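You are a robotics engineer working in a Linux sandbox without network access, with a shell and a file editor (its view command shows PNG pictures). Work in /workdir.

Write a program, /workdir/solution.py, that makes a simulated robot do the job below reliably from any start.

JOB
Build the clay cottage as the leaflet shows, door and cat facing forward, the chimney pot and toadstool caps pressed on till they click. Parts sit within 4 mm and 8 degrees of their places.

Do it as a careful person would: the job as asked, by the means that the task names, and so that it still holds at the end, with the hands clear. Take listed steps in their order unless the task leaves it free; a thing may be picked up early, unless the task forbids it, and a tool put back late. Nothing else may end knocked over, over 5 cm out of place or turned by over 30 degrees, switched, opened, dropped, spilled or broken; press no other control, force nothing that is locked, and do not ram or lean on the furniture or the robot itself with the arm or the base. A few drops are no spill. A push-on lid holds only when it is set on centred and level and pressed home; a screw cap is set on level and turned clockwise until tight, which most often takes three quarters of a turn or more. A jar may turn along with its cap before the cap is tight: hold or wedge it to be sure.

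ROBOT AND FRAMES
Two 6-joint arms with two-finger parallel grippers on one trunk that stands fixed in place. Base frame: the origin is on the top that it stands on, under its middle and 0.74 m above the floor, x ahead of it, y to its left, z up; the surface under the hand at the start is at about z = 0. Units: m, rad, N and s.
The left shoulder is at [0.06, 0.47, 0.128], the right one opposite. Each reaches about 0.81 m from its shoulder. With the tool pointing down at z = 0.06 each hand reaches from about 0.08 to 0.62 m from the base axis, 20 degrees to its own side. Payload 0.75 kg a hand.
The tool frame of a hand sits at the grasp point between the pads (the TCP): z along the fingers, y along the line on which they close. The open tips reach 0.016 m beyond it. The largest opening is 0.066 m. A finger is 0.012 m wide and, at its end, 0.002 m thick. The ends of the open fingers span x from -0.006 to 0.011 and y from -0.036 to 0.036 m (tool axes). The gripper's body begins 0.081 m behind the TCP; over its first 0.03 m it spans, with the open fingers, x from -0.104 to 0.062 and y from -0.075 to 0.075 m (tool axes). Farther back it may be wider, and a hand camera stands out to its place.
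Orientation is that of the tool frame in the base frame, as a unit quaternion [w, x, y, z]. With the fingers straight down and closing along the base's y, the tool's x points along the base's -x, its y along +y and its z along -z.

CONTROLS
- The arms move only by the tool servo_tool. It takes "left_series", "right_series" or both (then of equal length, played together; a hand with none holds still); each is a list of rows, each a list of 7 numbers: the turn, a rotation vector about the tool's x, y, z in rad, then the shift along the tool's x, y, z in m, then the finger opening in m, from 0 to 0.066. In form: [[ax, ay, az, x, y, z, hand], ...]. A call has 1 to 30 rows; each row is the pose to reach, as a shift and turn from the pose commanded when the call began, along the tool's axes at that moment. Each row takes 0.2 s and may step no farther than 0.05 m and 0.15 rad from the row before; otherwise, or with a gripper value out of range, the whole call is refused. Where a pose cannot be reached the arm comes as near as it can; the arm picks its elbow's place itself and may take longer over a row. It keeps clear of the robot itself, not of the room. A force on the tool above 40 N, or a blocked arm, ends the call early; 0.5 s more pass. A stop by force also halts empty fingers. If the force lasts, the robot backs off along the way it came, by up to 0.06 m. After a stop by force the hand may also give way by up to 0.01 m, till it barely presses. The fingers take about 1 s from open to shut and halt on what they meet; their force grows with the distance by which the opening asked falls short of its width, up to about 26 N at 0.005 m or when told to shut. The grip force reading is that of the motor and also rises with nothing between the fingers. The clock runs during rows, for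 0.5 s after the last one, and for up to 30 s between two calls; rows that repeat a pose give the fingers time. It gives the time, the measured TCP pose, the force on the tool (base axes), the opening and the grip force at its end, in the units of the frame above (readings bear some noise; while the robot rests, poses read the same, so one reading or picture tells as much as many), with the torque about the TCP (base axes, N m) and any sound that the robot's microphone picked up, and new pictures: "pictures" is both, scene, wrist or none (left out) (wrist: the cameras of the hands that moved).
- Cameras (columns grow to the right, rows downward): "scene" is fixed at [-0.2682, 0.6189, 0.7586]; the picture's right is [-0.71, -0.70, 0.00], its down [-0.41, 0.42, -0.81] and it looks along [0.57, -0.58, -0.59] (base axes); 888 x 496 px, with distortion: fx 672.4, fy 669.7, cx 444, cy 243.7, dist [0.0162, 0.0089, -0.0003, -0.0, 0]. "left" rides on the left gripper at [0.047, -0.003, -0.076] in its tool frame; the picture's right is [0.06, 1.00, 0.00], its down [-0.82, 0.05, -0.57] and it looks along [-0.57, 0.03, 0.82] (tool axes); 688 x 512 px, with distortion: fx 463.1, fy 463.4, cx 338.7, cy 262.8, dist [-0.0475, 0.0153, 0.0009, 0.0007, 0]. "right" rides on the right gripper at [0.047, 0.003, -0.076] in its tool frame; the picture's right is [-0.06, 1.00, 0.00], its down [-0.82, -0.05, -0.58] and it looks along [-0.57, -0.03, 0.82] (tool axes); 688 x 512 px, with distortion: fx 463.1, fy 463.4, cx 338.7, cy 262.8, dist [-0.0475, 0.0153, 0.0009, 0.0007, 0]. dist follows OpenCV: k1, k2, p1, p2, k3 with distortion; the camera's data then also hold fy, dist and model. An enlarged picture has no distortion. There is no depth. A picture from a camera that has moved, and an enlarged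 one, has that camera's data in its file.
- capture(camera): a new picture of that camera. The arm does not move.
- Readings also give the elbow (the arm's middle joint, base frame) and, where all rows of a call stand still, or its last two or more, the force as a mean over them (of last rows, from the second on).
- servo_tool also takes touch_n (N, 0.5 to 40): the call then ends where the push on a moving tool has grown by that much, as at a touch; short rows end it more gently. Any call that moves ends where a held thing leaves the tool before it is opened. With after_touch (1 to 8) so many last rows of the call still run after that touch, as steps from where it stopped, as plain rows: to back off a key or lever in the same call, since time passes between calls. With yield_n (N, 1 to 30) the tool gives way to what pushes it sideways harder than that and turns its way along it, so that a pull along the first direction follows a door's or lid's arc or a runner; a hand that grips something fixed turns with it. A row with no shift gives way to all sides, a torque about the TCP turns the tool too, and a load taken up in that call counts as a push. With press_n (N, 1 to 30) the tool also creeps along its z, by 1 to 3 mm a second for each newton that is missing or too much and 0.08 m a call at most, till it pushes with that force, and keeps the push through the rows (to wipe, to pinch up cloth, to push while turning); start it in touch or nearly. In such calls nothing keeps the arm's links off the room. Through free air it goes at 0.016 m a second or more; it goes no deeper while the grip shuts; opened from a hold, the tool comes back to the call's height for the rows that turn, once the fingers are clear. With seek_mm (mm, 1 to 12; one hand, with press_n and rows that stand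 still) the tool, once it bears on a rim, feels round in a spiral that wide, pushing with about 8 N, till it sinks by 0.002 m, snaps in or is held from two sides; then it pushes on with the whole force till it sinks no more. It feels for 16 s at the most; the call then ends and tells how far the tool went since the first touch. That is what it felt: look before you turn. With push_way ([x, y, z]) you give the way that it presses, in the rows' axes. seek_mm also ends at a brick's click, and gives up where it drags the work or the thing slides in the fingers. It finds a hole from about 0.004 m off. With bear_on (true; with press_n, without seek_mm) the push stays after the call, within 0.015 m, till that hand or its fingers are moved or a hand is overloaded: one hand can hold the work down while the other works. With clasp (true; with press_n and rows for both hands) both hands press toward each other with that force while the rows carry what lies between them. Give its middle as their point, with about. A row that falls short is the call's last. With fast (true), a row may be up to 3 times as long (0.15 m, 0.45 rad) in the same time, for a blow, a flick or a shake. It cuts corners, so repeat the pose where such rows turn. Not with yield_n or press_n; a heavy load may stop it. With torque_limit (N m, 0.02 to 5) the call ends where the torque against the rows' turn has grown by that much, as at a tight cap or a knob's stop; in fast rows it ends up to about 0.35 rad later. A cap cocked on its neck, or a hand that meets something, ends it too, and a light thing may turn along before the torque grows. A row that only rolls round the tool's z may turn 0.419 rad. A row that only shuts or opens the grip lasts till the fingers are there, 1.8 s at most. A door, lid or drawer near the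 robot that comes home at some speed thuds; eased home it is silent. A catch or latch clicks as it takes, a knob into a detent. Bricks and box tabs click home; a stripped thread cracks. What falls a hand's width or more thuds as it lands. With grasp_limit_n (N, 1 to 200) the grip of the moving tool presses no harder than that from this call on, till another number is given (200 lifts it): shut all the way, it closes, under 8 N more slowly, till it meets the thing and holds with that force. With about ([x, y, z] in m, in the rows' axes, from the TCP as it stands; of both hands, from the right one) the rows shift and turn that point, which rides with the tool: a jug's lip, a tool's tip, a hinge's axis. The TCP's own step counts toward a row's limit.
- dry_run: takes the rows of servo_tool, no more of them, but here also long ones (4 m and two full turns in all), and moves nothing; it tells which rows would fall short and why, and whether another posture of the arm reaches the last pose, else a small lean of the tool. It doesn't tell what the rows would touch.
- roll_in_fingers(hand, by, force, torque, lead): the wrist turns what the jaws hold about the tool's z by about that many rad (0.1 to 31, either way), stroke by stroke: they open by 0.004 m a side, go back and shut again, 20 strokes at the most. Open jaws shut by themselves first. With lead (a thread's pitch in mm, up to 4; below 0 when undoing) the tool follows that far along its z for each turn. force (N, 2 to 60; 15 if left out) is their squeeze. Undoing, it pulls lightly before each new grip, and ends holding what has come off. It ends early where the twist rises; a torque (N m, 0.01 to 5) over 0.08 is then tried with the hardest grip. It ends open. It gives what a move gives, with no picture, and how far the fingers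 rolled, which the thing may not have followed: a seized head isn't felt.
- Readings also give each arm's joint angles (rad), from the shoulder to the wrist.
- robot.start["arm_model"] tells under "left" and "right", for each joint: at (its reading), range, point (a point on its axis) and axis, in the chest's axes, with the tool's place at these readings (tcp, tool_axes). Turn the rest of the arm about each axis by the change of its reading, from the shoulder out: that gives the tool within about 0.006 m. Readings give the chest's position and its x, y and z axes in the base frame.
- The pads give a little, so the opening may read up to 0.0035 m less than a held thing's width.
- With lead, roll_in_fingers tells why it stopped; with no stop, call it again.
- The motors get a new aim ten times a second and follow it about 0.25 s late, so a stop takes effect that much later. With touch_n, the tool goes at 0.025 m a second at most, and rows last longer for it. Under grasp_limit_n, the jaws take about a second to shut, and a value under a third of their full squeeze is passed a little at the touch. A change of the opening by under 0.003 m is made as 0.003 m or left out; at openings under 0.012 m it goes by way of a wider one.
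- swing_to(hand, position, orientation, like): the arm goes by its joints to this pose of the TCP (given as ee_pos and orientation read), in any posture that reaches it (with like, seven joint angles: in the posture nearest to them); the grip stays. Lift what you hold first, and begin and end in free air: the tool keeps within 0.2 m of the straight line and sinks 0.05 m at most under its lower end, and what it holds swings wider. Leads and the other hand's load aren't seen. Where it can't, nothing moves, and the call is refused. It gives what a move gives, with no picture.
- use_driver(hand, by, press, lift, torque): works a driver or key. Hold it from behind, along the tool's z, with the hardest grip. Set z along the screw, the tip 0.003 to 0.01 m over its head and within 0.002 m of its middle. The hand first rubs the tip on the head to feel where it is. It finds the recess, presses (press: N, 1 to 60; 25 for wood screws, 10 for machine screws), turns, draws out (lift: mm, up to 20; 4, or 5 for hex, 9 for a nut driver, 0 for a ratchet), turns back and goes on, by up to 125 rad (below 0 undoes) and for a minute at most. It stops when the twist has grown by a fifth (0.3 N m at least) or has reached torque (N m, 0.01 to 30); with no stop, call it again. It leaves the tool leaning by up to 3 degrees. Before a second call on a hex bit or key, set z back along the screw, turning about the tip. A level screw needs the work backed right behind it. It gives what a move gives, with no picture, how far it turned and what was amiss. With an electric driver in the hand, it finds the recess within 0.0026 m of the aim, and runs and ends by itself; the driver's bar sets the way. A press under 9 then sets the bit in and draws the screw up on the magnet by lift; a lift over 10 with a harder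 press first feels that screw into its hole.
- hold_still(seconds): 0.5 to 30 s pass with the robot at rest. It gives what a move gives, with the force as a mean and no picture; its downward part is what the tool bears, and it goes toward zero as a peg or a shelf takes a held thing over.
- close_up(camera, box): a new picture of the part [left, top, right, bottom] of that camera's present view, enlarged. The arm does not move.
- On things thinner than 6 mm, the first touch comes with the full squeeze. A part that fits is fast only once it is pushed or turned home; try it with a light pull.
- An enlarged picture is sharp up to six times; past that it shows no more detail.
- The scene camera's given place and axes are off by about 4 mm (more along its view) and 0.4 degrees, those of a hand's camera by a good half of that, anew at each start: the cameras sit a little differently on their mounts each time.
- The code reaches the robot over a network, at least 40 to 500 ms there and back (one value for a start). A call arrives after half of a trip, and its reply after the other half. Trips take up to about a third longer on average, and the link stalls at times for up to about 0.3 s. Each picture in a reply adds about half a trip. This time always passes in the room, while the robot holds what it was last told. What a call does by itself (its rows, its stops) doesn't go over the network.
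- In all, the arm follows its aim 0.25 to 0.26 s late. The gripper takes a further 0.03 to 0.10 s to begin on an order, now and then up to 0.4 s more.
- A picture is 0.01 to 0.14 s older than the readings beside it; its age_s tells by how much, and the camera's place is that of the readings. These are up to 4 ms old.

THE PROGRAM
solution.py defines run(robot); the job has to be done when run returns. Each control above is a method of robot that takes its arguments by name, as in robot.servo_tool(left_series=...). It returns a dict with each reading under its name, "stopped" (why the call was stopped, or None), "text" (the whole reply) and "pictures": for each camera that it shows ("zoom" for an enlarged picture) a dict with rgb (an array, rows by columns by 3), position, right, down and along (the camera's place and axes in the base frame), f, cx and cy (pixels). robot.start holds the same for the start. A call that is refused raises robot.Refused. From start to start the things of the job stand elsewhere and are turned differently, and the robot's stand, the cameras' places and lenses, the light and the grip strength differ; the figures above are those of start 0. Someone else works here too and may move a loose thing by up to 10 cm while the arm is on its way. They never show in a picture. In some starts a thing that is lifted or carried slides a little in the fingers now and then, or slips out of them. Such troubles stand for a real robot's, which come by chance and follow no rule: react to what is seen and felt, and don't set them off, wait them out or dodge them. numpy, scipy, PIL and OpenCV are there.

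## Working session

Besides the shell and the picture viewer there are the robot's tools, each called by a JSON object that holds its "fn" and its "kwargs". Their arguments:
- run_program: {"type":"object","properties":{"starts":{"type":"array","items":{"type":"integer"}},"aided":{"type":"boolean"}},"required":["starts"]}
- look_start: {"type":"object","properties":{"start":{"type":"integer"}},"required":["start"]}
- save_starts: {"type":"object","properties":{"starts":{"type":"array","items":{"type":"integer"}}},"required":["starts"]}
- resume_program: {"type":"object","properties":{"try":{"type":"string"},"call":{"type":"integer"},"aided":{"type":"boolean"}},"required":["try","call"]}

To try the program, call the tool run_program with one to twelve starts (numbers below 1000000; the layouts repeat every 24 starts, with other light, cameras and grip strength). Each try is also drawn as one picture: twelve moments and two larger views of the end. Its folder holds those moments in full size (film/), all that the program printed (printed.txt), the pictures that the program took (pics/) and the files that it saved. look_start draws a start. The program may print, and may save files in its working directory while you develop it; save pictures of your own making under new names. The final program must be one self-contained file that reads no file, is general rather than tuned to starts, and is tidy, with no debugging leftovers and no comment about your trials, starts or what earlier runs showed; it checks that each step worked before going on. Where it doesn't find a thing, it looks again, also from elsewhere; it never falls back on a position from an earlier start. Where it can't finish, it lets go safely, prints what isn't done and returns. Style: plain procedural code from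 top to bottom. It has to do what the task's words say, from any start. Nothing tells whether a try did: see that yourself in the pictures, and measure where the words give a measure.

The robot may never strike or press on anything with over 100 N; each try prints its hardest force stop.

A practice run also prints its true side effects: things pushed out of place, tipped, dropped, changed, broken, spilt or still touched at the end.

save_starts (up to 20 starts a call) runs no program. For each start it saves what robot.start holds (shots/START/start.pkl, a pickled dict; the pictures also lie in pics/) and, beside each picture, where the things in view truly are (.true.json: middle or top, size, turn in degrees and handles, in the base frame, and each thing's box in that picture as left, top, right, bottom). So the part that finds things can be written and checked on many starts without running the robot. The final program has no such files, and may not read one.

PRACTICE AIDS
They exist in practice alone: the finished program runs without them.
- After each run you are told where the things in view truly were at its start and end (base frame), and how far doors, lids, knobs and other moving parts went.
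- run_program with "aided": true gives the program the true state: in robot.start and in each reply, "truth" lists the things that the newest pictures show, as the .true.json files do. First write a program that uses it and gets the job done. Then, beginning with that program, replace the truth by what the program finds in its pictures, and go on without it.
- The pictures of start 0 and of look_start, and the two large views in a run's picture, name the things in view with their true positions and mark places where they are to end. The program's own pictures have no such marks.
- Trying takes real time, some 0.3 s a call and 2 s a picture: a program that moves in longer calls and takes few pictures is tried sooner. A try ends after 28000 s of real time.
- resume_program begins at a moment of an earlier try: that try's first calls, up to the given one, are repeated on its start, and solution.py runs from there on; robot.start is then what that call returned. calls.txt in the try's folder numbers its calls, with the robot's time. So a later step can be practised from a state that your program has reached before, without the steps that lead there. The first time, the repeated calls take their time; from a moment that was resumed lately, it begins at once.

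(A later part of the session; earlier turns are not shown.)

```bash
cd /workdir; cat src/5_world.py
```

```text
# ---------------------------------------------------------------- the things on the table

WORK_AREA = np.array([[-0.12, -0.62], [0.66, 0.42]])
CAMERA_SCATTER = spread(0.5, 0.5, 0.5, 0.15, 0.15, 0.15)  # of a calibrated camera from one pose to the next
SEATED = spread(1, 1, 1, 1.5, 1.5, 1.5)  # of a part about a roomy seat
SNUG = spread(0.4, 0.4, 0.3, 0.6, 0.6, 0.6)  # of a part about its seat in the cottage
STEADY = (0.35, 0.15, 0.35, 0.3, 0.4, 0.3)  # the deviations of a part that has not moved in the fingers
GOOD_FIT = 0.27
STORES = ("rack", "stand")


def pose_of(thing):
    return thing.local if thing.holder is None else pose_of(thing.holder) @ thing.local


def middle_of(thing):
    return apply(pose_of(thing), thing.kind.centre)


def the(bench, name):
    return next(thing for thing in bench.things if thing.name == name)


def base_of(thing):
    """The thing on the table that carries this one."""
    return thing if thing.holder is None else base_of(thing.holder)


def family(bench, thing):
    """A thing and all that it holds."""
    return [thing] + [member for part in bench.things if part.holder is thing for member in family(bench, part)]


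def new_thing(bench, name, local, holder=None, seat=None):
    thing = Record(name=name, kind=KINDS[name], holder=holder, local=local, seat=seat, floor=0.0,
                   lost=False, known_way_round=False, clicked=False, misfits=[])
    bench.things.append(thing)
    return thing


def is_held(bench, part):
    return any(arm.load is part for arm in bench.arms.values())


def lose(thing):
    """Notes that a thing is not where it was, and has to be looked for."""
    thing.holder, thing.local, thing.seat, thing.lost = None, pose_of(thing), None, True


def empty_sockets(bench, thing):
    filled = [id(part.seat) for part in bench.things if part.holder is thing]
    return [place for place in thing.kind.sockets if id(place) not in filled]


def shape_of(bench, thing):
    """Its solids and the mouths of its empty holes."""
    return thing.kind.solids + [place.mouth for place in empty_sockets(bench, thing) if place.mouth]


def placed(body, pose):
    return Record(**{**vars(body), "points": apply(pose, body.points), "centre": apply(pose, body.centre),
                     "planes": body.planes @ inv(pose), "sides": body.sides @ inv(pose)})


def assembly(bench, thing):
    """The shape of a thing with all that it holds."""
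    return shape_of(bench, thing) + [placed(body, part.local) for part in bench.things if part.holder is thing for body in assembly(bench, part)]


def stocked(name):
    """The solids of a thing as it comes: the rack and the stand are full."""
    solids = list(KINDS[name].solids)
    for place in KINDS[name].sockets:
        parts = KINDS[place.holds].solids if place.holds and name in STORES else []
        solids += [placed(body, place.seat) for body in parts] or ([place.mouth] if place.mouth else [])
    return solids


def in_front(bench, view, *ignored):
    """Poses in the camera's frame and solids of all that might hide a thing."""
    hands = [(inv(view.pose) @ arm.local, fingers(arm.opening) + GRIPPER_BODY) for arm in bench.arms.values()
             if arm is not view.arm and not arm.parked]
    return hands + [(inv(view.pose) @ pose_of(thing), thing.kind.solids) for thing in bench.things
                    if not thing.lost and not any(thing is other for other in ignored)]


def colour_map(view, colour):
    if "tones" not in view.maps:
        view.maps["tones"] = tone(view, cv2.GaussianBlur(view.rgb, (0, 0), 1.0).clip(0))
    if colour not in view.maps:
        view.maps[colour] = likeness(view.maps["tones"], colour).astype(np.float32)
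    return view.maps[colour]


def patches(view, free, name):
    """Places on the table under the patches that have the colour and about the size of such a thing."""
    sort = KINDS[name]
    mask = cv2.morphologyEx(((colour_map(view, sort.colour) > 0.5) * free).astype(np.uint8), cv2.MORPH_OPEN, np.ones((3, 3)))
    _, _, stats, centres = cv2.connectedComponentsWithStats(cv2.morphologyEx(mask, cv2.MORPH_CLOSE, np.ones((5, 5))))
    sizes, places = np.sort(np.ptp(sort.points, axis=0)), []
    for area, centre in zip(stats[1:, cv2.CC_STAT_AREA], centres[1:]):
        ray = view.pose[:3, :3] @ np.r_[(centre - view.centre) / view.focal, 1]
        depth = (sort.centre[2] - view.pose[2, 3]) / min(ray[2], -1e-3)
        place, area = view.pose[:3, 3] + ray * depth, area * (depth / view.focal) ** 2
        least = 0.04 * sizes[1] * sizes[2] if sort.radius > 0.06 else 0.3 * sizes[0] * sizes[1]
        if least < area < 2 * sizes[1] * sizes[2] and np.all((place[:2] > WORK_AREA[0]) & (place[:2] < WORK_AREA[1])):
            places.append((area, place[:2]))
    return [place for _, place in sorted(places, key=lambda item: -item[0])[:6]]


def slide(view, free, solids, pose, reach, pitch):
    """Slides a shape over the table to where its colours lie inside its outline and not outside."""
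    seen, steps = inv(view.pose) @ pose, np.arange(-reach, reach + pitch / 2, pitch)
    scale = view.focal / max(apply(seen, solids[0].centre)[2], 0.05)
    line = outline(view, seen, solids, spacing=max(5.0, solids[0].radius * scale / 12), whole=True)
    grid = np.array([(x, y, 0) for x in steps for y in steps])
    offsets, worth = (grid @ view.pose[:3, :3]).astype(np.float32), np.zeros(len(grid))
    for colour in set(line.colours) & set(COLOURS) - {"cream"}:
        k = (line.colours == colour) & ~line.inner
        if k.any():
            image = np.dstack([colour_map(view, colour), free])
            inside, outside = [sample(image, project(view, offsets[:, None] + apply(seen, points).astype(np.float32)), cv2.BORDER_CONSTANT)
                               for points in (line.points[k] + side * max(2.0, 0.8 * pitch * scale) * line.outward[k] for side in (-1, 1))]
            worth += np.sum((inside[..., 0] - outside[..., 0] - 0.15) * inside[..., 1] * outside[..., 1], 1)
    return worth.max() / max(len(line.points), 1), moved(pose, grid[worth.argmax()])


def resting_poses(name, fallen):
    """The ways in which a thing may rest on the table, with its middle over the origin."""
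    sort = KINDS[name]
    leans = [turn("y", np.pi / 2)] if name == "pot" and not fallen else [np.eye(4)]
    if fallen:
        leans += [turn("y", np.pi / 2)] if sort.symmetry == 0 else [turn("x", np.pi / 2), turn("x", -np.pi / 2)]
    poses = []
    for lean in leans:
        middle = apply(lean, sort.centre)
        rest = moved(lean, -np.r_[middle[:2], apply(lean, sort.points)[:, 2].min()])
        headings = 1 if sort.symmetry == 0 and lean[2, 2] ** 2 > 0.5 else 36 if sort.radius > 0.06 else 18
        poses += [turn("z", 2 * np.pi * k / headings) @ rest for k in (range(-2, 3) if name == "leaflet" else range(headings))]
    return poses


def doubt(view, pose, sliding, turning, camera=CAMERA_SCATTER):
    """The covariance of a pose as seen, for a thing that may be so many mm and degrees off on the table."""
    upright = frame(pose[:3, :3].T) @ shift()
    return carried(spread(sliding, sliding, 0.6, 0.3, 0.3, turning), upright) + carried(camera, inv(pose) @ view.pose)


def search(bench, view, name, solids, fallen=False, camera=CAMERA_SCATTER):
    """All that looks like such a thing in a picture, apart from the things already known."""
    sort, others = KINDS[name], in_front(bench, view)
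    free, found = uncovered(view, others, 3), []
    for place in patches(view, free, name):
        reach = sort.radius * (1 if sort.radius > 0.06 else 0.4)
        rough = [slide(view, free, solids, moved(rest, np.r_[place, 0]), reach, reach / (12 if sort.radius > 0.06 else 4))
                 for rest in resting_poses(name, fallen)]
        tried, fits = [], []
        for worth, pose in sorted(rough, key=lambda item: -item[0]):
            if worth > 0.04 and len(tried) < 4 and all(np.trace(pose[:3, :3].T @ other[:3, :3]) < 2.7 for other in tried):
                tried.append(pose)
                pose = max((slide(view, free, solids, pose @ turn("z", k * 3.3 * DEG), reach / 6, reach / 30) for k in (-1, 0, 1)),
                           key=lambda item: item[0])[1] if sort.radius > 0.06 else pose
                fits.append(track(view, inv(view.pose) @ pose, solids, doubt(view, pose, 2.5, 3 if sort.radius > 0.06 else 8, camera), others))
        fits = [fit for fit in fits if fit and fit.score > GOOD_FIT and fit.share > 0.15]
        found += sorted(fits, key=lambda fit: -fit.score * fit.count ** 0.5)[:1]
    return found


def on_table(pose, sort, floor=0.0):
    """The nearest pose in which the thing rests squarely on the table, or on a top at this height."""
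    axis = np.argmax(abs(pose[2, :3]))
    up = pose[:3, axis] * np.sign(pose[2, axis])
    rotation = Rotation.from_rotvec(np.cross(up, UP)).as_matrix() @ pose[:3, :3]
    if sort.symmetry == 0 and axis < 2:
        rotation = (turn("z", np.arctan2(pose[1, 2], pose[0, 2])) @ turn("y", np.pi / 2))[:3, :3]
    middle = apply(pose, sort.centre) - rotation @ sort.centre
    return frame(rotation, np.r_[middle[:2], floor - (sort.points @ rotation[2]).min()])


def calibrate(bench, sightings):
    """Fits the arms' joint offsets, the cameras' mounts and the things' places to the sightings."""
    things = list({id(seen.thing): seen.thing for seen in sightings}.values())
    column = {id(owner): 12 * k for k, owner in enumerate(bench.arms.values())}
    column.update({id(thing): 24 + 3 * k for k, thing in enumerate(things)})
    for tolerance in (30, 10, 4, 3, 3):
        normal, pull = np.eye(24 + 3 * len(things)), np.zeros(24 + 3 * len(things))
        for arm in bench.arms.values():
            k = column[id(arm)]
            normal[k:k + 6, k:k + 6], pull[k:k + 6] = np.eye(6) / 0.03 ** 2, -arm.offsets / 0.03 ** 2
            normal[k + 6:k + 12, k + 6:k + 12] = inv(arm.mount_cov)
            pull[k + 6:k + 12] = -inv(arm.mount_cov) @ untwist(inv(arm.first_mount) @ arm.mount)
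        for seen in sightings:
            arm, pose = seen.view.arm, seen.thing.local
            tool = forward(arm.side, seen.view.q + arm.offsets)
            expected = inv(tool @ arm.mount) @ pose
            effect = np.c_[-adjoint(inv(pose) @ shift(*tool[:3, 3])) @ jacobian(arm.side, seen.view.q + arm.offsets),
                           -adjoint(inv(expected)), adjoint(frame(pose[:3, :3].T))[:, [0, 1, 5]]]
            keep = inv(np.eye(6) + seen.fit.info @ carried(CAMERA_SCATTER, inv(expected)))
            miss = untwist(inv(seen.fit.seen) @ expected)
            info, force = keep @ seen.fit.info, keep @ (seen.fit.pull - seen.fit.info @ miss)
            seen.misfit = np.sqrt(max(miss @ info @ miss, 0))
            weight = 1 / (1 + (seen.misfit / tolerance) ** 2)
            columns = np.r_[column[id(arm)] + np.arange(12), column[id(seen.thing)] + np.arange(3)]
            normal[np.ix_(columns, columns)] += weight * effect.T @ info @ effect
            pull[columns] += weight * effect.T @ force
        step = np.linalg.solve(normal, pull)
        for arm in bench.arms.values():
            k = column[id(arm)]
            arm.offsets, arm.mount = arm.offsets + step[k:k + 6], arm.mount @ twist(step[k + 6:k + 12])
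            arm.local, arm.cov = forward(arm.side, arm.q + arm.offsets), inv(normal)[k:k + 12, k:k + 12]
        for thing in things:
            x, y, heading = step[column[id(thing)]:][:3]
            thing.local = frame(turn("z", heading)[:3, :3] @ thing.local[:3, :3], thing.local[:3, 3] + [x, y, 0])


def calibrate_mount(arm, view):
    """The fingertips show where the camera really sits on the hand."""
    seen, whole = inv(arm.mount), Record(**{**vars(view), "free": np.ones_like(view.free)})
    whole.free[330:] = 0
    fit = track(whole, seen, fingers(arm.opening)[:2], carried(spread(2.5, 2.5, 3, 0.2, 0.2, 0.2), arm.mount))
    arm.mount_cov = spread(2.5, 2.5, 3, 0.2, 0.2, 0.2)
    if fit and fit.score > GOOD_FIT:
        arm.mount, arm.mount_cov = inv(fit.seen), carried(fit.cov + spread(0.3, 0.2, 0.3, 0, 0, 0), fit.seen)
    arm.first_mount, arm.cov = arm.mount, np.diag(np.r_[np.full(6, 0.025 ** 2), np.diag(arm.mount_cov)])


def camera_doubt(view):
    """Brings a picture's pose up to date with the calibration, and tells how uncertain it still is."""
    arm = view.arm
    tool = forward(arm.side, view.q + arm.offsets)
    view.pose = tool @ arm.mount
    effect = np.c_[adjoint(inv(view.pose) @ shift(*tool[:3, 3])) @ jacobian(arm.side, view.q + arm.offsets), np.eye(6)]
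    return effect @ arm.cov @ effect.T + CAMERA_SCATTER


def take_stock(bench, views, name, count, sightings):
    """Finds so many things of a kind in the pictures, and adds all sightings of them."""
    fits = []
    for view in sorted(views, key=lambda view: -colour_map(view, KINDS[name].colour).sum()):
        fits += [(view, fit) for fit in search(bench, view, name, stocked(name), camera=camera_doubt(view))]
        if count == 1 and any(fit.score > 0.42 and fit.share > 0.5 for _, fit in fits):
            break
    for view, fit in sorted(fits, key=lambda item: -item[1].score * item[1].share ** 0.5):
        pose = on_table(view.pose @ fit.seen, KINDS[name])
        known = [thing for thing in bench.things if thing.name == name]
        if len(known) < count and all(norm(thing.local[:2, 3] - pose[:2, 3]) > 0.03 for thing in known):
            thing = new_thing(bench, name, pose)
            sightings.append(Record(view=view, thing=thing, fit=fit))
            for other in sorted(views, key=lambda other: (other.arm is not view.arm, norm(other.pose[:3, 3] - view.pose[:3, 3])))[1:]:
                calibrate(bench, sightings)
                cov = camera_doubt(other)
                again = track(other, inv(other.pose) @ thing.local, stocked(name), doubt(other, thing.local, 2, 1, cov), in_front(bench, other, thing))
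                if again and again.score > GOOD_FIT and again.share > 0.15:
                    sightings.append(Record(view=other, thing=thing, fit=again))
            for place in thing.kind.sockets if name in STORES else ():
                if place.holds:
                    new_thing(bench, place.holds, place.seat, thing, place)
    for view in views:
        view.maps.pop(KINDS[name].colour, None)


def locate(bench, view, thing, sliding=2.0, turning=1.5):
    """Fits a thing that stands on the table to a picture, if need be with all that it holds; None if too little shows."""
    pose, members = on_table(thing.local, thing.kind, thing.floor), family(bench, thing)
    guess, cov = inv(view.pose) @ pose, doubt(view, pose, sliding, turning)
    fit = track(view, guess, shape_of(bench, thing), cov, in_front(bench, view, thing))
    fits = [fit] if fit and fit.count > 60 else []
    if len(members) > 1 and not (fits and fit.score > 0.45):
        fit = track(view, guess, assembly(bench, thing), cov, in_front(bench, view, *members))
    fits += [fit] if fit and fit.count > 30 else []
    return max(fits, key=lambda fit: fit.score, default=None)


def good(fit):
    return fit is not None and fit.score > GOOD_FIT


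def offset(part, local):
    """The twist about its middle by which a part at this pose in its holder is off its place."""
    place = moved(part.seat.seat, part.seat.tight * (not part.clicked) * UP)
    return min((untwist(shift(*-part.kind.centre) @ inv(place @ spin) @ local @ shift(*part.kind.centre))
                for spin in variants(part.kind, 360)), key=lambda step: norm(step[3:]))


def out_of_place(part, local):
    """The roof is not keyed and can be centred again, so it is held to closer limits."""
    wrong, (aside, angle) = offset(part, local), (2.4, 4) if part.name == "roof" else (3.5, 7)
    return norm(wrong[:2]) > aside * MM or norm(wrong[:3]) > 3.8 * MM or norm(wrong[3:]) > angle * DEG


def fit_part(bench, view, part, local, cov):
    shaded = Record(**{**vars(view), "shade": 0.4})
    return track(shaded, inv(view.pose) @ pose_of(part.holder) @ local, part.kind.solids, cov, in_front(bench, view, part), 3.0)


def observe_part(bench, view, part):
    """Looks for a part in its holder and returns the best fit. In a snug seat it can only be in place or well out of it."""
    snug = part.name != "roof" and part.holder.name not in STORES
    fit = fit_part(bench, view, part, part.local, SNUG) if snug else None
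    if not good(fit):
        roomy = spread(2.5, 2.5, 0.6, 0.7, 0.7, 3) if part.name == "roof" else SEATED * (4 if snug else 1)
        fit = fit_part(bench, view, part, part.local, roomy)
        if good(fit):
            local = inv(pose_of(part.holder)) @ view.pose @ fit.seen
            part.local = local if not snug or out_of_place(part, local) else part.local
    return fit


def about_pinch(local, *sigmas):
    """The covariance of a held part's pose from its deviations in the tool's axes, turning about the fingertips."""
    return carried(spread(*sigmas), inv(local) @ shift(*PINCH))


def own_look(bench, view):
    """A hand's picture of its own load: the picture, the tool's pose in it and all that may hide the load."""
    arm = view.arm
    hiding = in_front(bench, view, *family(bench, arm.load)) + [(inv(arm.mount), fingers(arm.opening))]
    return Record(**{**vars(view), "free": np.ones_like(view.free), "shade": 0.7}), inv(arm.mount), hiding


def fit_load(part, looks, local, sigmas):
    """Fits a held part to one picture after the other; returns the sum of the scores and its pose in the tool's frame."""
    cov, worth = about_pinch(local, *sigmas), 0.0
    for view, tool, hiding in looks:
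        fit = track(view, tool @ local, part.kind.solids, cov, hiding, 3.0)
        if fit and fit.score > 0.12:
            local, worth = inv(tool) @ fit.seen, worth + fit.score
            cov = fit.cov + about_pinch(local, *STEADY)
    return worth, local


def observe_load(bench, view):
    """Refines from the hand's own picture how a part lies in the fingers; tells whether it lies about as it did."""
    part, looks = view.arm.load, [own_look(bench, view)]
    worth, local = fit_load(part, looks, part.taken, STEADY)
    if worth < 0.15 or fit_load(part, looks, part.taken, (3, 0.15, 3, 0.3, 8, 0.3))[0] > worth + 0.1 + 0.08 * part.alarms:
        return False
    part.local = local
    return True


def measure_load(bench, own, side):
    """Measures in a hand's own picture and one from the side how a part lies in the fingers; tells whether it could."""
    part, tool, hand = own.arm.load, inv(side.pose) @ own.arm.local, fingers(own.arm.opening)
    tips = track(side, tool, hand[:2], spread(3, 3, 3, 0.3, 0.3, 0.3), [(tool, hand[2:])], 3.0)
    if not good(tips):
        return False
    looks = [(Record(**{**vars(side), "shade": 0.4}), tips.seen @ shift(z=-PAD_OVERHANG), [(tips.seen, hand + GRIPPER_BODY)]), own_look(bench, own)]
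    guesses = [shift(*PINCH) @ turn("y", angle * DEG) @ shift(*-PINCH) @ part.taken for angle in (0, -12, 12, -25, 25, -40, 40, -60, 60)]
    worth, local = fit_load(part, looks, part.taken, STEADY)
    fits = [fit_load(part, looks[::way], guess, (3, 0.1, 3, 0.2, 5, 0.2)) for guess in guesses for way in (1, -1)]
    fits = [fit_load(part, looks, guess, STEADY) for _, guess in sorted(fits, key=lambda fit: -fit[0])[:4]]
    best = max(fits, key=lambda fit: fit[0])
    if best[0] > max(1.2 * worth, 0.55):
        part.local = part.taken = best[1]
    return max(best[0], worth) > 0.55
```

```bash
cd /workdir; cat src/6_plans.py src/8_job.py
```

```text
# ---------------------------------------------------------------- grips and free ways

def grips(height, width, headings, tilts, cost=0.0, at=(0, 0)):
    """Ways to hold a part: the tool's pose in the part's frame, with the fingertips at this height."""
    return [Record(width=width * MM, cost=cost + (tilt / 25) ** 2, leeway=0.0,
                   tool=shift(at[0] * MM, at[1] * MM, height * MM) @ turn("z", heading * DEG) @ turn("y", np.pi - tilt * DEG) @ shift(*-PINCH))
            for heading in headings for tilt in tilts]


TAKING_GAP, LEAVING_GAP = 0.012, 0.008  # how much wider than a part the fingers open
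EASY_CARRY = 12
TABLE_SPOTS = [np.array([x, y, 0]) for x in np.arange(0.10, 0.46, 0.015) for y in np.arange(-0.36, 0.14, 0.015)]
TILTS = (0, -10, 10, -20, 20, -30, 30)
GRIPS = {
    "light": grips(13.5, 38, [0], TILTS[:5]),
    "log": grips(46, 14, [0], TILTS),
    "wall": grips(59, 6, [0], TILTS),
    "door": grips(59, 6, [0, 180], TILTS),
    "roof": grips(46, 12, [0, 180], TILTS, at=(1, 0)),
    "pot": grips(13, 17.8, [0], (-75, -65, -55, -45), -4) + grips(13, 17.8, [0], (-110, -90), -7) + grips(13, 17.8, [0], TILTS[:3] + (45, 55)),
    "stem": grips(25, 14, [0], TILTS),
    "cap": grips(2.5, 32, [0], TILTS[:5]),
    "cat": grips(20, 19.7, [90, 270], TILTS),
    "fence": grips(29, 43.7, [90], TILTS + (-40, 40)),
}

ROBOT_SKIN = skin([solid(rod(0, 0, 0, 38, 50), "black"), solid(rod(0, 0, 38, 85, 38), "black"),
                   solid(np.vstack([ring(0, 0, 60, 27), ring(-110, 0, 480, 27)]), "black")]
                  + [solid(rod(60, y, low, high, radius), "black")
                     for y in (-470, 470) for low, high, radius in ((0, 22, 108), (22, 85, 72), (85, 170, 55))], 0.012)
HAND_SKIN = skin(fingers(WIDE_OPEN) + GRIPPER_BODY, 0.015)


def obstacles(bench, *ignored):
    """Points on all that the hand must stay clear of."""
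    return np.vstack([ROBOT_SKIN] + [apply(pose_of(thing), thing.kind.skin) for thing in bench.things
                                     if not thing.lost and not any(thing is other for other in ignored)])


def other_arm(bench, arm):
    return bench.arms["left" if arm.side == "right" else "right"]


def around_arm(bench, arm):
    """The obstacles for a hand on its way, among them the other hand."""
    return np.vstack([obstacles(bench, *(family(bench, arm.load) if arm.load else ())), apply(other_arm(bench, arm).local, HAND_SKIN)])


def hand_shape(opening, load=None):
    """The solids of the hand, each with the room that it needs beyond that of the fingertips."""
    solids = [(body, np.eye(4), room * MM) for body, room in zip(fingers(opening) + GRIPPER_BODY, (0, 0, 2, 2, 2, 2, 3, 3, 3, 6))]
    return solids + [(body, load.local, 0) for body in (load.kind.solids if load else []) if not body.flat]


def clearance(tool, shape, points):
    """About how far the hand is from the table and the points, up to 30 mm."""
    least = 0.03
    points = apply(inv(tool), points[np.sum((points - apply(tool, -0.07 * UP)) ** 2, 1) < 0.22 ** 2])
    for body, pose, room in shape:
        least = min(least, apply(tool @ pose, body.points)[:, 2].min() + 0.003 - room)
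        near = points[np.sum((points - apply(pose, body.centre)) ** 2, 1) < (body.radius + 0.03) ** 2]
        if len(near):
            least = min(least, (apply(inv(pose), near) @ body.planes[:, :3].T + body.planes[:, 3]).max(1).min() - room)
    return least


def stance_cost(arm, tool, shape, points, leeway=0.0):
    """How awkward it is to work with the tool at this pose, and to come and go."""
    if abs(tool[2, 1]) > 0.12 or tool[2, 2] > 0.01:
        return np.inf
    poses = [tool, tool @ shift(z=-0.02), tool @ shift(z=-0.05), moved(tool, 0.02 * UP), moved(tool, 0.05 * UP)]
    angles = [inverse(arm.side, pose) for pose in poses + [moved(tool, min(0.1, 0.19 - tool[2, 3]) * UP)]]
    room, stretch = min(joint_room(q - arm.offsets) for q in angles), max(1.05 - angles[4][2], 0)
    if room < 0.06 or stretch > 0.4 or np.ptp(angles, axis=0).max() > 1:
        return np.inf
    gap = min(clearance(pose, shape, points) for pose in poses) - leeway
    return np.inf if gap < 0.0015 else 0.012 / gap + 0.35 / room + 80 * stretch ** 2 + 0.05 * angles[0][5] ** 2


def best_stance(arm, sort, pose, tool, shape, points, leeway=0.0):
    """The cost and the equivalent pose of the part at which a grip is least awkward."""
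    return min(((stance_cost(arm, pose @ spin @ tool, shape, points, leeway), pose @ spin) for spin in variants(sort)), key=lambda item: item[0])


def seat_pose(holder, place):
    """Where a part comes to rest when it is put in a place."""
    return place.seat if holder is None else moved(pose_of(holder) @ place.seat, place.tight * UP)


def standoff(arm, poses, shape, points):
    """The first of these poses that is well clear of everything, or else the last that the arm reaches."""
    poses = [pose for pose in poses if joint_room(inverse(arm.side, pose) - arm.offsets) > 0.03] or poses[:1]
    return next((pose for pose in poses if clearance(pose, shape, points) > 0.012), poses[-1])


def stances(part, pose, options, points, gap):
    """The cost and the part's equivalent pose for each pair of arm and grip that can work at a pose."""
    found = []
    for arm, grip in options:
        if norm(pose[:3, 3] - SHOULDER[arm.side]) < 0.8:
            cost, spun = best_stance(arm, part.kind, pose, grip.tool, hand_shape(grip.width + gap), points, grip.leeway)
            found += [Record(arm=arm, grip=grip, cost=cost, spin=inv(pose) @ spun)] if cost < np.inf else []
    return found


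def best_carry(part, known, pose, points, gap):
    """The cheapest of the stances known for one end of a carry, counting its other end at this pose too."""
    carries = [Record(**{**vars(one), "cost": one.grip.cost + one.cost + other.cost})
               for one in known for other in stances(part, pose, [(one.arm, one.grip)], points, gap)]
    return min(carries, key=lambda carry: carry.cost, default=None)


def free_spots(part, points, spots=TABLE_SPOTS):
    """Some of these spots on which a part would stand clear of the points, those that both hands reach first."""
    needed, ranked, chosen = norm(part.kind.points[:, :2], axis=1).max() + 0.012, [], []
    for spot in spots:
        room = norm(points[(points[:, 2] > spot[2] + 0.005) & (points[:, 2] < 0.2), :2] - spot[:2], axis=1).min() - needed
        reach = max(norm(spot[:2] - shoulder[:2]) for shoulder in SHOULDER.values())
        ranked += [(reach - min(room, 0.03), spot)] if room > 0 else []
    for _, spot in sorted(ranked, key=lambda item: item[0]):
        if len(chosen) < 8 and all(norm(spot - other) > 0.035 for other in chosen):
            chosen.append(spot)
    return chosen


def stopovers(bench, part, points):
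    """Free places where a part can wait for another grip or hand, the handiest first: holders and sockets."""
    rack, stops = the(bench, "rack"), []
    for store in (thing for thing in bench.things if thing.name in STORES):
        fitting = ("door", "wall") if part.name in ("door", "wall") else ("fence", "door", "wall") if part.name == "fence" else (part.name,)
        stops += [(store, place) for place in empty_sockets(bench, store) if place.holds in fitting]
    if part.name in ("door", "wall", "fence", "log"):
        return stops
    on_rack = [apply(pose_of(rack), np.array([0, y, 0.016])) for y in (-0.08, -0.06, -0.04) if part.name == "roof"]
    for spot in free_spots(part, points, TABLE_SPOTS + on_rack):
        stops += [(None, Record(seat=moved(rest, spot), depth=0, tight=0, floor=spot[2])) for rest in resting_poses(part.name, False)]
    return stops


def present_hold(part):
    grip = Record(tool=inv(part.local), width=part.width, cost=0.0, leeway=-0.002)
    return Record(arm=part.holder, grip=grip, cost=0.0)


def plan_step(bench, part, holder, place, avoid=None):
    """The next carry of a part toward its place: straight there, or to a stopover."""
    points, options = obstacles(bench, part), list(product(bench.arms.values(), GRIPS[part.name]))
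    taking = [present_hold(part)] if is_held(bench, part) else stances(part, pose_of(part), options, points, TAKING_GAP)
    direct = best_carry(part, taking, seat_pose(holder, place), points, LEAVING_GAP)
    best = (direct.cost + 100 * (place is avoid), direct, holder, place) if direct else (np.inf, None, None, None)
    if best[0] > EASY_CARRY:
        leaving = stances(part, seat_pose(holder, place), options, points, LEAVING_GAP)
        for tried, (store, stop) in enumerate(stopovers(bench, part, points)):
            if best[0] < EASY_CARRY + tried / 2 and tried >= 6:
                break
            second = best_carry(part, leaving, seat_pose(store, stop), points, TAKING_GAP)
            first = second and best_carry(part, taking, seat_pose(store, stop), points, LEAVING_GAP)
            if first and first.cost + second.cost + 2 + 100 * (stop is avoid) < best[0]:
                best = (first.cost + second.cost + 2 + 100 * (stop is avoid), first, store, stop)
    if best[1] is None:
        raise Trouble("no hand can carry the " + part.name + " to its place")
    return best[1:]


def travel(bench, arm, goal):
    """Takes the hand to a pose in free air, over the things that are in the way."""
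    shape, points = hand_shape(arm.asked if not arm.load else arm.opening, arm.load), around_arm(bench, arm)
    ends = [inverse(arm.side, pose) for pose in (arm.local, goal)]
    margin = min(0.018, *[clearance(pose, shape, points) - 0.002 for pose in (arm.local, goal)])
    ways = [[]]
    for height in (0.10, 0.13, 0.16, 0.19, 0.22, 0.26, 0.30):
        raised = [inverse(arm.side, moved(pose, (height - pose[2, 3]) * UP)) for pose in (arm.local, goal) if pose[2, 3] < height - 0.01]
        ways.append([np.clip(q, JOINT_LOW + 0.06, JOINT_HIGH - 0.06) for q in raised])
    ways += [way[:1] + [np.array([(ends[0][0] + ends[1][0]) / 2, -0.35, 1.75, 0, 1.7, (ends[0][5] + ends[1][5]) / 2])] + way[1:] for way in ways[3:]]
    for way in ways:
        legs = list(zip([ends[0]] + way, way + [ends[1]]))
        steps = [(a + (b - a) * part, min(k + part, len(legs) - k - part)) for k, (a, b) in enumerate(legs)
                 for part in np.linspace(0, 1, int(np.abs(b - a).max() / 0.05) + 3)]
        if all(clearance(forward(arm.side, q), shape, points) > margin for q, _ in steps):
            try:
                for _, q in legs:
                    swing(bench, arm, forward(arm.side, q))
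                arm.parked = False
                return
            except bench.robot.Refused:
                continue
    raise Trouble("there is no free way for the " + arm.side + " hand")


# ---------------------------------------------------------------- the job

# The leaflet's order, in three stages. The cottage is looked over after each.
STAGES = (("light", "log", "door", "wall"), ("roof", "pot"), ("stem", "cap", "cat", "fence"))
LEAFLET = sum(STAGES, ())


def make_safe(bench):
    """After a trouble: lifts the hands off the work, and opens those that are empty."""
    for arm in bench.arms.values():
        if not arm.load and arm.asked == 0:
            set_fingers(bench, arm, arm.opening + TAKING_GAP)
        if arm.local[2, 3] < 0.17:
            glide(bench, arm, moved(arm.local, 0.045 * UP), 0.008, free=False)
        if not arm.load and arm.asked < WIDE_OPEN:
            set_fingers(bench, arm, WIDE_OPEN)


def carry(bench, part, holder, place):
    """Takes a part one step toward its place: there, or to a stopover."""
    if is_held(bench, part):
        check_grip(part.holder)
        if not part.steady:
            examine(bench, part.holder)
    elif part.name in OTHER_WAYS and part.holder is None and not part.known_way_round:
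        check_way_round(bench, part)
    plan, store, stop = plan_step(bench, part, holder, place, part.misfits[-1] if len(part.misfits) > 3 else None)
    if not is_held(bench, part):
        if part.name == "roof" and stop is place:
            scout(bench, plan.arm, holder, place)
        pick(bench, part, plan)
    part.misfits.append(stop)
    if put(bench, part, store, stop):
        part.misfits = []


def is_fitted(part):
    in_cottage = part.seat is not None and base_of(part).name == "lawn"
    return in_cottage and not out_of_place(part, part.local) and (part.clicked or not part.seat.tight)


def open_places(bench, names):
    """The places of the cottage for such parts that still need work, in the leaflet's order, each with the part in it."""
    cottage = family(bench, the(bench, "lawn"))
    places = [(holder, place, None) for holder in cottage for place in empty_sockets(bench, holder)]
    places += [(part.holder, part.seat, part) for part in cottage[1:] if not is_fitted(part)]
    return sorted([item for item in places if item[1].holds in names], key=lambda item: (LEAFLET.index(item[1].holds), item[2] is None))


def next_part(bench, name):
    parts = [thing for thing in bench.things if thing.name == name and base_of(thing).name != "lawn"]
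    return min(parts, key=lambda part: (not is_held(bench, part), norm(middle_of(part) - SHOULDER["right"])))


def work(bench, names):
    """Does the next thing that these parts need. A part in the fingers comes first."""
    held = [arm.load for arm in bench.arms.values() if arm.load]
    for thing in bench.things:
        if thing.lost and thing.holder is None:
            find(bench, thing)
    places = [item for item in open_places(bench, [held[0].name]) if item[2] is None] if held else open_places(bench, names)
    for holder, place, part in places[:1]:
        if part is None:
            carry(bench, next_part(bench, place.holds), holder, place)
        elif not out_of_place(part, part.local):
            press(bench, part)
        elif part.name == "roof":
            centre_roof(bench, part)
        else:
            carry(bench, part, holder, place)


def inspect(bench):
    """Looks the cottage over from two sides. A part that should show well and does not is looked for."""
    lawn = the(bench, "lawn")
    arm, parts = nearer_arm(bench, middle_of(lawn)), family(bench, lawn)[1:]
    park(bench, other_arm(bench, arm))
    fits, roofs = [], []
    for around in (-60, 60):
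        view = look_at(bench, arm, middle_of(lawn) + 0.03 * UP, 0.3, around)
        update_base(bench, view, lawn)
        fits.append([observe_part(bench, view, part) for part in parts])
        roofs.append([part.local for part in parts if part.name == "roof"])
    for first, second in zip(*roofs):
        the(bench, "roof").local = between(first, second, 0.5)
    for part, views in zip(parts, zip(*fits)):
        if not any(map(good, views)) and any(fit and fit.share > 0.5 for fit in views):
            confirm(bench, arm, part)


def build(bench, names):
    """Works until a look at the cottage shows all these parts in place, and tries again after troubles."""
    troubles = 0
    for _ in range(80):
        try:
            if not open_places(bench, names):
                inspect(bench)
                if not open_places(bench, names):
                    return
            work(bench, names)
        except Trouble as trouble:
            print("Trying again, because", trouble)
            troubles += 1
            if troubles > 30:
                break
            with suppress(Trouble):
                make_safe(bench)
    raise Trouble("the tries are used up")


def set_down(bench, arm):
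    """Puts the hand's load down at a stopover or, failing that, on the nearest free spot of the table."""
    part, points = arm.load, obstacles(bench, arm.load)
    for store, stop in stopovers(bench, part, points)[:20]:
        with suppress(Trouble):
            if arm.load is None or put(bench, part, store, stop):
                return
    if arm.load:
        spot = min(free_spots(part, points), key=lambda spot: norm(spot - middle_of(part)))
        travel(bench, arm, pointing(spot + 0.12 * UP, bearing(arm, spot)))
        glide(bench, arm, moved(arm.local, -apply(pose_of(part), part.kind.points)[:, 2].min() * UP), 0.005, free=False)
        lose(part)
        let_go(bench, arm, part)


def clear_hands(bench):
    for arm in sorted(bench.arms.values(), key=lambda arm: arm.load is None):
        with suppress(Trouble, bench.robot.Refused):
            make_safe(bench)
            if arm.load:
                set_down(bench, arm)
        with suppress(Trouble, bench.robot.Refused):
            park(bench, arm)


def run(robot):
    bench = Record(robot=robot, arms={side: new_arm(side, robot.start) for side in SHOULDER}, things=[], clicks=0)
    note(bench, robot.start)
    try:
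        survey(bench)
        for stage in range(len(STAGES)):
            build(bench, sum(STAGES[:stage + 1], ()))
        print("The cottage is built.")
    except (Trouble, robot.Refused) as trouble:
        undone = [part.name for part in bench.things if part.name in LEAFLET and not is_fitted(part)] + missing(bench)
        print("Stopping, because", trouble)
        print("Not done:", ", ".join(name for name in undone if name in LEAFLET) or "the last check")
    clear_hands(bench)
```

```bash
cd /workdir; cat src/7_handling.py
```

```text
# ---------------------------------------------------------------- taking stock

KIT = {"lawn": 1, "rack": 1, "stand": 1, "roof": 1, "leaflet": 1, "cap": 2, "cat": 1, "pot": 1, "light": 1, "stem": 2}
# Where each camera looks to see its side of the table: x, y, distance, heading and tilt.
SURVEY = {
    "left": [(0.43, 0.22, 0.36, -10, -5), (0.40, 0.02, 0.36, -45, 0), (0.24, 0.08, 0.30, -110, -10),
             (0.10, 0.16, 0.34, -70, -20), (0.24, 0.10, 0.28, -20, 5)],
    "right": [(0.42, -0.46, 0.36, 0, -15), (0.38, -0.31, 0.34, 50, -15), (0.22, -0.42, 0.32, -15, -20), (0.18, -0.31, 0.30, 70, -10),
              (0.05, -0.24, 0.34, 120, -15), (0.23, -0.13, 0.32, 100, 5), (0.22, 0.03, 0.34, 65, 10), (0.28, -0.17, 0.30, 10, -20),
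              (0.44, -0.14, 0.36, 45, 0)],
}


def viewpoint(arm, target, distance, heading, tilt):
    """The pose of the tool from which its camera sees a point just above the gap between the fingers."""
    tool = pointing((0, 0, 0), heading, tilt)
    return moved(tool, target - apply(tool @ arm.mount, np.array([0, -0.14, 1]) * distance))


def bearing(arm, point):
    return np.arctan2(*(point - SHOULDER[arm.side])[1::-1])


def park(bench, arm):
    if not arm.parked:
        travel(bench, arm, pointing((0.28, SHOULDER[arm.side][1], 0.26)))
        arm.parked = True


def look_at(bench, arm, target, distance=0.3, around=0):
    """A picture of a point, taken from about so many degrees round from the arm's own side."""
    shape, points = hand_shape(WIDE_OPEN, arm.load), around_arm(bench, arm)
    options = product(range(-120, 121, 20), range(-20, 50, 10))
    for heading, tilt in sorted(options, key=lambda option: abs(option[0] - around) / 2 + abs(option[1] + 10)):
        tool = viewpoint(arm, target, distance, bearing(arm, target) + heading * DEG, tilt * DEG)
        if joint_room(inverse(arm.side, tool) - arm.offsets) > 0.1 and clearance(tool, shape, points) > 0.025:
            travel(bench, arm, tool)
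            return snap(bench, arm)
    raise Trouble("the " + arm.side + " camera cannot look there")


def nearer_arm(bench, point):
    return bench.arms["left" if point[1] > 0.08 else "right"]


def missing(bench):
    return [name for name, count in KIT.items() if sum(thing.name == name for thing in bench.things) < count]


def survey(bench):
    views, sightings = [], []
    for side, arm in bench.arms.items():
        calibrate_mount(arm, view_of(arm, bench.robot.start["pictures"][side]))
        for x, y, distance, heading, tilt in SURVEY[side]:
            swing(bench, arm, viewpoint(arm, np.array([x, y, 0]), distance, heading * DEG, tilt * DEG))
            views.append(snap(bench, arm))
        swing(bench, arm, pointing((0.28, SHOULDER[side][1], 0.26)))
    for name, count in KIT.items():
        take_stock(bench, views, name, count, sightings)
    for around, side in product((70, -70), ("right", "left")):
        for x, y, *_ in SURVEY[side]:
            if missing(bench):
                park(bench, other_arm(bench, bench.arms[side]))
                views.append(look_at(bench, bench.arms[side], np.array([x, y, 0]), 0.3, around))
                for name in missing(bench):
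                    take_stock(bench, views[-1:], name, KIT[name], sightings)
    if set(missing(bench)) - {"leaflet"}:
        raise Trouble("not found: " + ", ".join(missing(bench)))
    calibrate(bench, sightings)


def find(bench, thing):
    """Looks for a thing that is not where it was: first around that place, then all over the table."""
    last, members = middle_of(thing) * [1, 1, 0], family(bench, thing)
    solids = assembly(bench, thing)
    for member in members:
        member.lost = True
    looks = [(nearer_arm(bench, last).side, last, around) for around in (0, 70, -70)]
    looks += [(side, np.array([x, y, 0]), 0) for side in SURVEY for x, y, *_ in SURVEY[side]]
    for side, target, around in looks:
        arm = bench.arms[side]
        park(bench, other_arm(bench, arm))
        fits = [(view, fit) for view in [look_at(bench, arm, target, 0.34, around)] for fit in search(bench, view, thing.name, solids)]
        if fits:
            view, fit = max(fits, key=lambda item: item[1].score)
            thing.local, thing.floor, thing.known_way_round = on_table(view.pose @ fit.seen, thing.kind), 0.0, False
            for member in members:
                member.lost = False
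            return
    raise Trouble("the " + thing.name + " is nowhere to be seen")


# ---------------------------------------------------------------- picking and placing

PRESSING = {"pot": (0.026, 0.013), "cap": (0.0168, 0.006)}  # the height at which the fingertips bear, and their opening
OTHER_WAYS = {  # turns about its middle after which a part looks much the same from afar
    "pot": [turn("x", np.pi)], "cat": [turn("z", k * np.pi / 2) for k in (1, 2, 3)], "roof": [turn("z", np.pi)]}


def check_way_round(bench, part):
    """Takes a close look at a loose part, and turns its pose round if it then suits the picture better."""
    arm = nearer_arm(bench, middle_of(part))
    park(bench, other_arm(bench, arm))
    view = look_at(bench, arm, middle_of(part), 0.21 + part.kind.radius)
    update_base(bench, view, part)
    view = enlarge(bench, view, middle_of(part), 2.5) if part.kind.radius < 0.04 else view
    poses = [part.local @ shift(*part.kind.centre) @ flip @ shift(*-part.kind.centre) for flip in [np.eye(4)] + OTHER_WAYS[part.name]]
    fits = [track(view, inv(view.pose) @ pose, part.kind.solids, doubt(view, pose, 1.5, 6) + spread(0, 0, 0, 2, 2, 0), in_front(bench, view, part))
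            for pose in poses]
    if not any(fits):
        raise Trouble("the " + part.name + " cannot be made out")
    part.local, part.known_way_round = view.pose @ max(filter(None, fits), key=lambda fit: fit.score + colour_match(view, fit.seen, part.kind.solids) / 2).seen, True


def check_grip(arm):
    """Makes sure that the load is still between the fingers; if not, it is lost somewhere below them."""
    part = arm.load
    if arm.opening < part.width - 0.004:
        lose(part)
        arm.load = None
        raise Trouble("the " + part.name + " has left the fingers")


def check_load(bench, view):
    """Makes sure that the part is still in the fingers, and lies in them as it did."""
    part = view.arm.load
    check_grip(view.arm)
    if not observe_load(bench, view) and part.alarms < 3:
        part.alarms, part.steady = part.alarms + 1, False
        raise Trouble("the " + part.name + " may have slid in the fingers")


def examine(bench, arm):
    """Holds the load up to the other hand's camera, which sees from the side how it lies in the fingers."""
    other, side = other_arm(bench, arm), np.sign(SHOULDER[arm.side][1])
    for x, y in ((0.25, 0.05), (0.33, 0.12), (0.18, 0.08)):
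        park(bench, other)
        place = np.array([x, y * side, 0.22])
        travel(bench, arm, pointing(place, bearing(other, place) - side * np.pi / 2))
        travel(bench, other, viewpoint(other, middle_of(arm.load), 0.19 + arm.load.kind.radius, bearing(other, place), 35 * DEG))
        own, side_view = snap(bench, arm), snap(bench, other)
        check_grip(arm)
        if measure_load(bench, own, side_view):
            break
    arm.load.steady = True
    park(bench, other)


def update_base(bench, view, base):
    """Brings a thing on the table up to date from a picture, in which it has to show about where it was."""
    fit = locate(bench, view, base)
    if not good(fit):
        fit = max(filter(None, (fit, locate(bench, view, base, 7, 6))), key=lambda fit: fit.score, default=None)
    if good(fit) or (base.name in STORES and fit and fit.score > 0.15):
        base.local = view.pose @ fit.seen
    elif fit is None and view.arm.load and base.name == "lawn":
        witness(bench, view.arm, base)
    elif base.name not in STORES:
        lose(base)
        raise Trouble("the " + base.name + " is not where it was")


def witness(bench, arm, base):
    """Has the other hand's camera check that a thing which this hand's load hides is still in its place."""
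    view = look_at(bench, other_arm(bench, arm), middle_of(base), 0.33)
    fit = locate(bench, view, base, 3, 2)
    if not good(fit) or norm(apply(view.pose @ fit.seen, base.kind.centre) - middle_of(base)) > 0.006:
        lose(base)
        raise Trouble("the " + base.name + " is not where it was")


def sight(bench, view, thing):
    """Brings the hand's load, a thing and what carries that thing up to date; tells whether the thing showed."""
    arm = view.arm
    if arm.load:
        check_load(bench, view)
    if thing is None:
        return True
    base = base_of(thing)
    if arm.load and arm.load.name == "roof":
        if base.name == "lawn":
            witness(bench, arm, base)
        return True
    update_base(bench, view, base)
    if thing.name == "pot" and thing.holder:
        observe_part(bench, view, thing.holder)
    return thing is base or good(observe_part(bench, view, thing))


def confirm(bench, arm, part):
    """Makes sure that a part is where it was put, if need be from other sides."""
    if not sight(bench, snap(bench, arm), part):
        if not any(sight(bench, look_at(bench, arm, middle_of(part), 0.24, around), part) for around in (0, 70, -70)):
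            lose(part)
            raise Trouble("the " + part.name + " is not where it was put")


def scout(bench, arm, holder, place):
    """Looks at a place with the empty hand that is going to bring a part there."""
    park(bench, other_arm(bench, arm))
    set_fingers(bench, arm, WIDE_OPEN)
    update_base(bench, look_at(bench, arm, seat_pose(holder, place)[:3, 3] - 0.04 * UP, 0.23), base_of(holder))


def miss(arm, goal, point):
    """Where a point of the tool is, as against its place when the tool is at the goal."""
    return apply(arm.local, point) - apply(goal, point)


def grasp(bench, part, plan):
    """Looks at a part from close by and shuts the fingers on it."""
    arm, grip = plan.arm, plan.grip
    park(bench, other_arm(bench, arm))
    if arm.asked < WIDE_OPEN:
        set_fingers(bench, arm, WIDE_OPEN)
    planned = pose_of(part) @ plan.spin @ grip.tool
    travel(bench, arm, standoff(arm, [planned @ shift(z=-back) for back in np.arange(0.04, 0.12, 0.01)], hand_shape(WIDE_OPEN), obstacles(bench)))
    sight(bench, snap(bench, arm), part)
    spin = min(variants(part.kind, 360), key=lambda spin: norm((pose_of(part) @ spin @ grip.tool - planned)[:3, :3]))
    tool = pose_of(part) @ spin @ grip.tool
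    if norm(untwist(inv(planned) @ tool) / [0.012, 0.012, 0.012, 0.3, 0.3, 0.3]) > 1:
        raise Trouble("the " + part.name + " lies otherwise than expected")
    set_fingers(bench, arm, grip.width + TAKING_GAP)
    glide(bench, arm, tool @ shift(z=-0.028))
    for _ in range(3):
        glide(bench, arm, tool @ shift(z=-0.012), 0.008)
        glide(bench, arm, tool, 0.004)
        if norm(miss(arm, tool, PINCH)) < 0.0014:
            break
    if norm(miss(arm, tool, PINCH)) > 0.003:
        grip.cost += 3
        raise Trouble("something keeps the fingers from the " + part.name)
    set_fingers(bench, arm, 0)
    if abs(arm.opening + 0.001 - grip.width) > 0.003:
        grip.cost += 3
        lose(part)
        raise Trouble("the fingers have missed the " + part.name)
    part.local = part.taken = moved(inv(grip.tool), -(tool[:3, :3].T @ miss(arm, tool, PINCH)) * [1, 0, 1])
    part.holder, part.seat, part.width, part.steady, part.alarms, arm.load = arm, None, grip.width, True, 0, part


def pick(bench, part, plan):
    arm, depth = plan.arm, part.seat.depth if part.seat else 0
    grasp(bench, part, plan)
    glide(bench, arm, moved(arm.local, (depth + 0.008) * UP), 0.005, free=False)
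    glide(bench, arm, moved(arm.local, 0.025 * UP))
    sight(bench, snap(bench, arm), None)


def descend(bench, arm, over):
    """Takes the held part down to 11 mm over its place; it passes what stands round that place only if it is well in line."""
    foot = arm.load.local[:3, 3]
    top = miss(arm, over(0), foot)[2]
    for again in range(4):
        glide(bench, arm, over(top - 0.006), 0.004)
        if norm(miss(arm, over(0), foot)[:2]) < 0.0015 or again == 3:
            break
        glide(bench, arm, over(top + 0.002), 0.004)
    for height in [top - drop for drop in (0.016, 0.026) if top - drop > 0.03] + [0.011]:
        glide(bench, arm, over(height), 0.007)
        if miss(arm, over(height), foot)[2] > 0.0045:
            arm.load.steady = False
            raise Trouble("something is in the way of the " + arm.load.name)


def line_up(bench, arm, over, aside, tries):
    """Brings the held part to 2 mm over its place, anew while it is too far to the side."""
    foot = arm.load.local[:3, 3]
    for again in range(tries):
        if miss(arm, over(0), foot)[2] < 0.008:
            glide(bench, arm, moved(over(0.011), aside), 0.003, free=again > 0)
        for height in (0.0055, 0.002):
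            glide(bench, arm, moved(over(height), aside), 0.002)
        if norm(miss(arm, moved(over(0), aside), foot)[:2]) < 0.0008 + 0.0001 * again:
            break


def sink(bench, arm, over, aside, full):
    """Pushes the held part down step by step, until it is in by the full depth or jams."""
    for depth in np.minimum((0.0035, 0.006, 0.0085, 0.0105, 0.012), full + 0.001):
        glide(bench, arm, moved(over(-depth), aside), 0.0013, free=False)
        reached = -miss(arm, over(0), arm.load.local[:3, 3])[2]
        if reached > full - 0.0017 or depth - reached > 0.0028:
            break


def lower(bench, arm, over, place):
    """Lowers the held part into its place. If it jams it tries a little aside, then feels round. Tells whether it is in."""
    foot, aside, clicks = arm.load.local[:3, 3], np.zeros(3), bench.clicks
    for attempt in ("straight", "aside", "feeling"):
        if attempt == "feeling":
            glide(bench, arm, over(max(off[2], 0) + 0.002), 0.002, free=False)
            seek(bench, arm)
        else:
            line_up(bench, arm, over, aside, 4 if place.depth else 1)
            sink(bench, arm, over, aside, place.depth)
        check_grip(arm)
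        off = miss(arm, over(0), foot)
        if bench.clicks > clicks or not place.depth or (0.55 * place.depth < -off[2] < place.depth + place.tight + 0.004 and norm(off[:2]) < 0.008):
            return True
        aside = -0.0006 * unit(off * [1, 1, 0])
    return False


def let_go(bench, arm, part):
    """Opens the fingers a little, draws them back and opens them wide."""
    arm.load = None
    set_fingers(bench, arm, part.width + LEAVING_GAP)
    glide(bench, arm, arm.local @ shift(z=-0.015), 0.005, free=False)
    glide(bench, arm, arm.local @ shift(z=-0.035), free=False)
    set_fingers(bench, arm, WIDE_OPEN)


def spin_for(bench, part, holder, place):
    """The turn about its axis with which the held part goes best into a place."""
    hold = present_hold(part)
    found = stances(part, seat_pose(holder, place), [(hold.arm, hold.grip)], obstacles(bench, part), LEAVING_GAP)
    if not found:
        raise Trouble("the " + part.name + " cannot be put there as it is held")
    return found[0].spin


def put(bench, part, holder, place):
    """Lines the held part up over a place by sight, lowers it in and lets go; tells whether it went in."""
    arm, spin, clicks = part.holder, spin_for(bench, part, holder, place), bench.clicks

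    def over(height):
        return moved(seat_pose(holder, place) @ spin, (place.depth + height) * UP) @ inv(part.local)

    park(bench, other_arm(bench, arm))
    hovers = [over(height) for height in np.arange(0.04, 0.1, 0.01)]
    travel(bench, arm, standoff(arm, hovers, hand_shape(arm.opening, part), obstacles(bench, *family(bench, part))))
    sight(bench, snap(bench, arm), holder)
    descend(bench, arm, over)
    sight(bench, snap(bench, arm), holder)
    if not lower(bench, arm, over, place):
        glide(bench, arm, moved(arm.local, 0.015 * UP), 0.004, free=False)
        glide(bench, arm, hovers[0], 0.008, free=False)
        part.steady = False
        return False
    if place.depth:
        part.clicked = bench.clicks > clicks
        part.holder, part.local, part.seat = holder, moved(place.seat, place.tight * (not part.clicked) * UP) @ spin, place
    else:
        part.holder, part.local, part.floor = None, seat_pose(holder, place) @ spin, place.floor
    let_go(bench, arm, part)
    confirm(bench, arm, part)
    return True


def centre_roof(bench, roof):
    """Lifts the roof by a little and sets it down in the middle of the house."""
    lawn, place = roof.holder, roof.seat
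    options = stances(roof, pose_of(roof), list(product(bench.arms.values(), GRIPS["roof"])), obstacles(bench, roof), TAKING_GAP)
    if not options:
        raise Trouble("no hand can reach the roof")
    plan = min(options, key=lambda plan: plan.cost + plan.grip.cost)
    grasp(bench, roof, plan)
    arm, goal = plan.arm, seat_pose(lawn, place) @ inv(roof.local)
    glide(bench, arm, moved(arm.local, 0.003 * UP), 0.001, free=False)
    for _ in range(4):
        for height in (0.0045, 0.0015):
            glide(bench, arm, moved(goal, height * UP), 0.001)
        if norm(miss(arm, goal, PINCH)[:2]) < 0.0007:
            break
    glide(bench, arm, moved(goal, -0.0005 * UP), 0.001, free=False)
    roof.holder, roof.local, roof.seat = lawn, place.seat, place
    let_go(bench, arm, roof)
    confirm(bench, arm, roof)


def looks_home(bench, arm, part):
    """Tells from the side whether a part that was pressed has gone home."""
    view = look_at(bench, arm, middle_of(part), 0.22)
    sight(bench, view, part.holder)
    raised, home = [fit_part(bench, view, part, moved(part.seat.seat, lift * UP), SNUG) for lift in (part.seat.tight, 0)]
    return good(home) and home.score > (raised.score if raised else 0) + 0.15


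def press(bench, part):
    """Presses a part down with the fingertips, harder and harder, until it clicks."""
    height, opening = PRESSING[part.name]
    options = list(product(bench.arms.values(), grips(height / MM, opening / MM, [0], TILTS)))
    plan = min(stances(part, pose_of(part), options, obstacles(bench, part), 0), key=lambda plan: plan.cost + 3 * plan.grip.cost, default=None)
    if plan is None:
        raise Trouble("no hand can press on the " + part.name)
    arm, tool, clicks = plan.arm, pose_of(part) @ plan.spin @ plan.grip.tool, bench.clicks
    park(bench, other_arm(bench, arm))
    travel(bench, arm, moved(tool, 0.04 * UP))
    if not sight(bench, snap(bench, arm), part):
        confirm(bench, arm, part)
        travel(bench, arm, moved(tool, 0.04 * UP))
    set_fingers(bench, arm, opening)
    tool = moved(tool, apply(pose_of(part), height * UP) - apply(tool, PINCH))
    for gap in (0.02, 0.009, 0.003):
        glide(bench, arm, moved(tool, gap * UP), gap / 2)
    glide(bench, arm, moved(tool, -0.0015 * UP), 0.0015, free=False)
    start, lever = inverse(arm.side, arm.aim), jacobian(arm.side, arm.q)
    for force in range(3, 43, 3):
        start = start - np.linalg.solve(lever, np.r_[0.6 * miss(arm, tool, PINCH)[:2].clip(-0.001, 0.001), 0, 0, 0, 0]) * (force < 16)
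        reply = play(bench, arm, [forward(arm.side, start - lever[2] / STIFFNESS * (force - rest)) for rest in (2, 1, 0, 0)])
        if bench.clicks > clicks or reply[arm.side + "_wrist_force"][2] > 34:
            break
    play(bench, arm, [forward(arm.side, start - lever[2] / STIFFNESS * force * k / 6) for k in range(5, -1, -1)])
    glide(bench, arm, moved(arm.local, 0.04 * UP), 0.008, free=False)
    set_fingers(bench, arm, WIDE_OPEN)
    part.clicked = bench.clicks > clicks or looks_home(bench, arm, part)
    part.local = moved(part.seat.seat, part.seat.tight * (not part.clicked) * UP)
    confirm(bench, arm, part)
```

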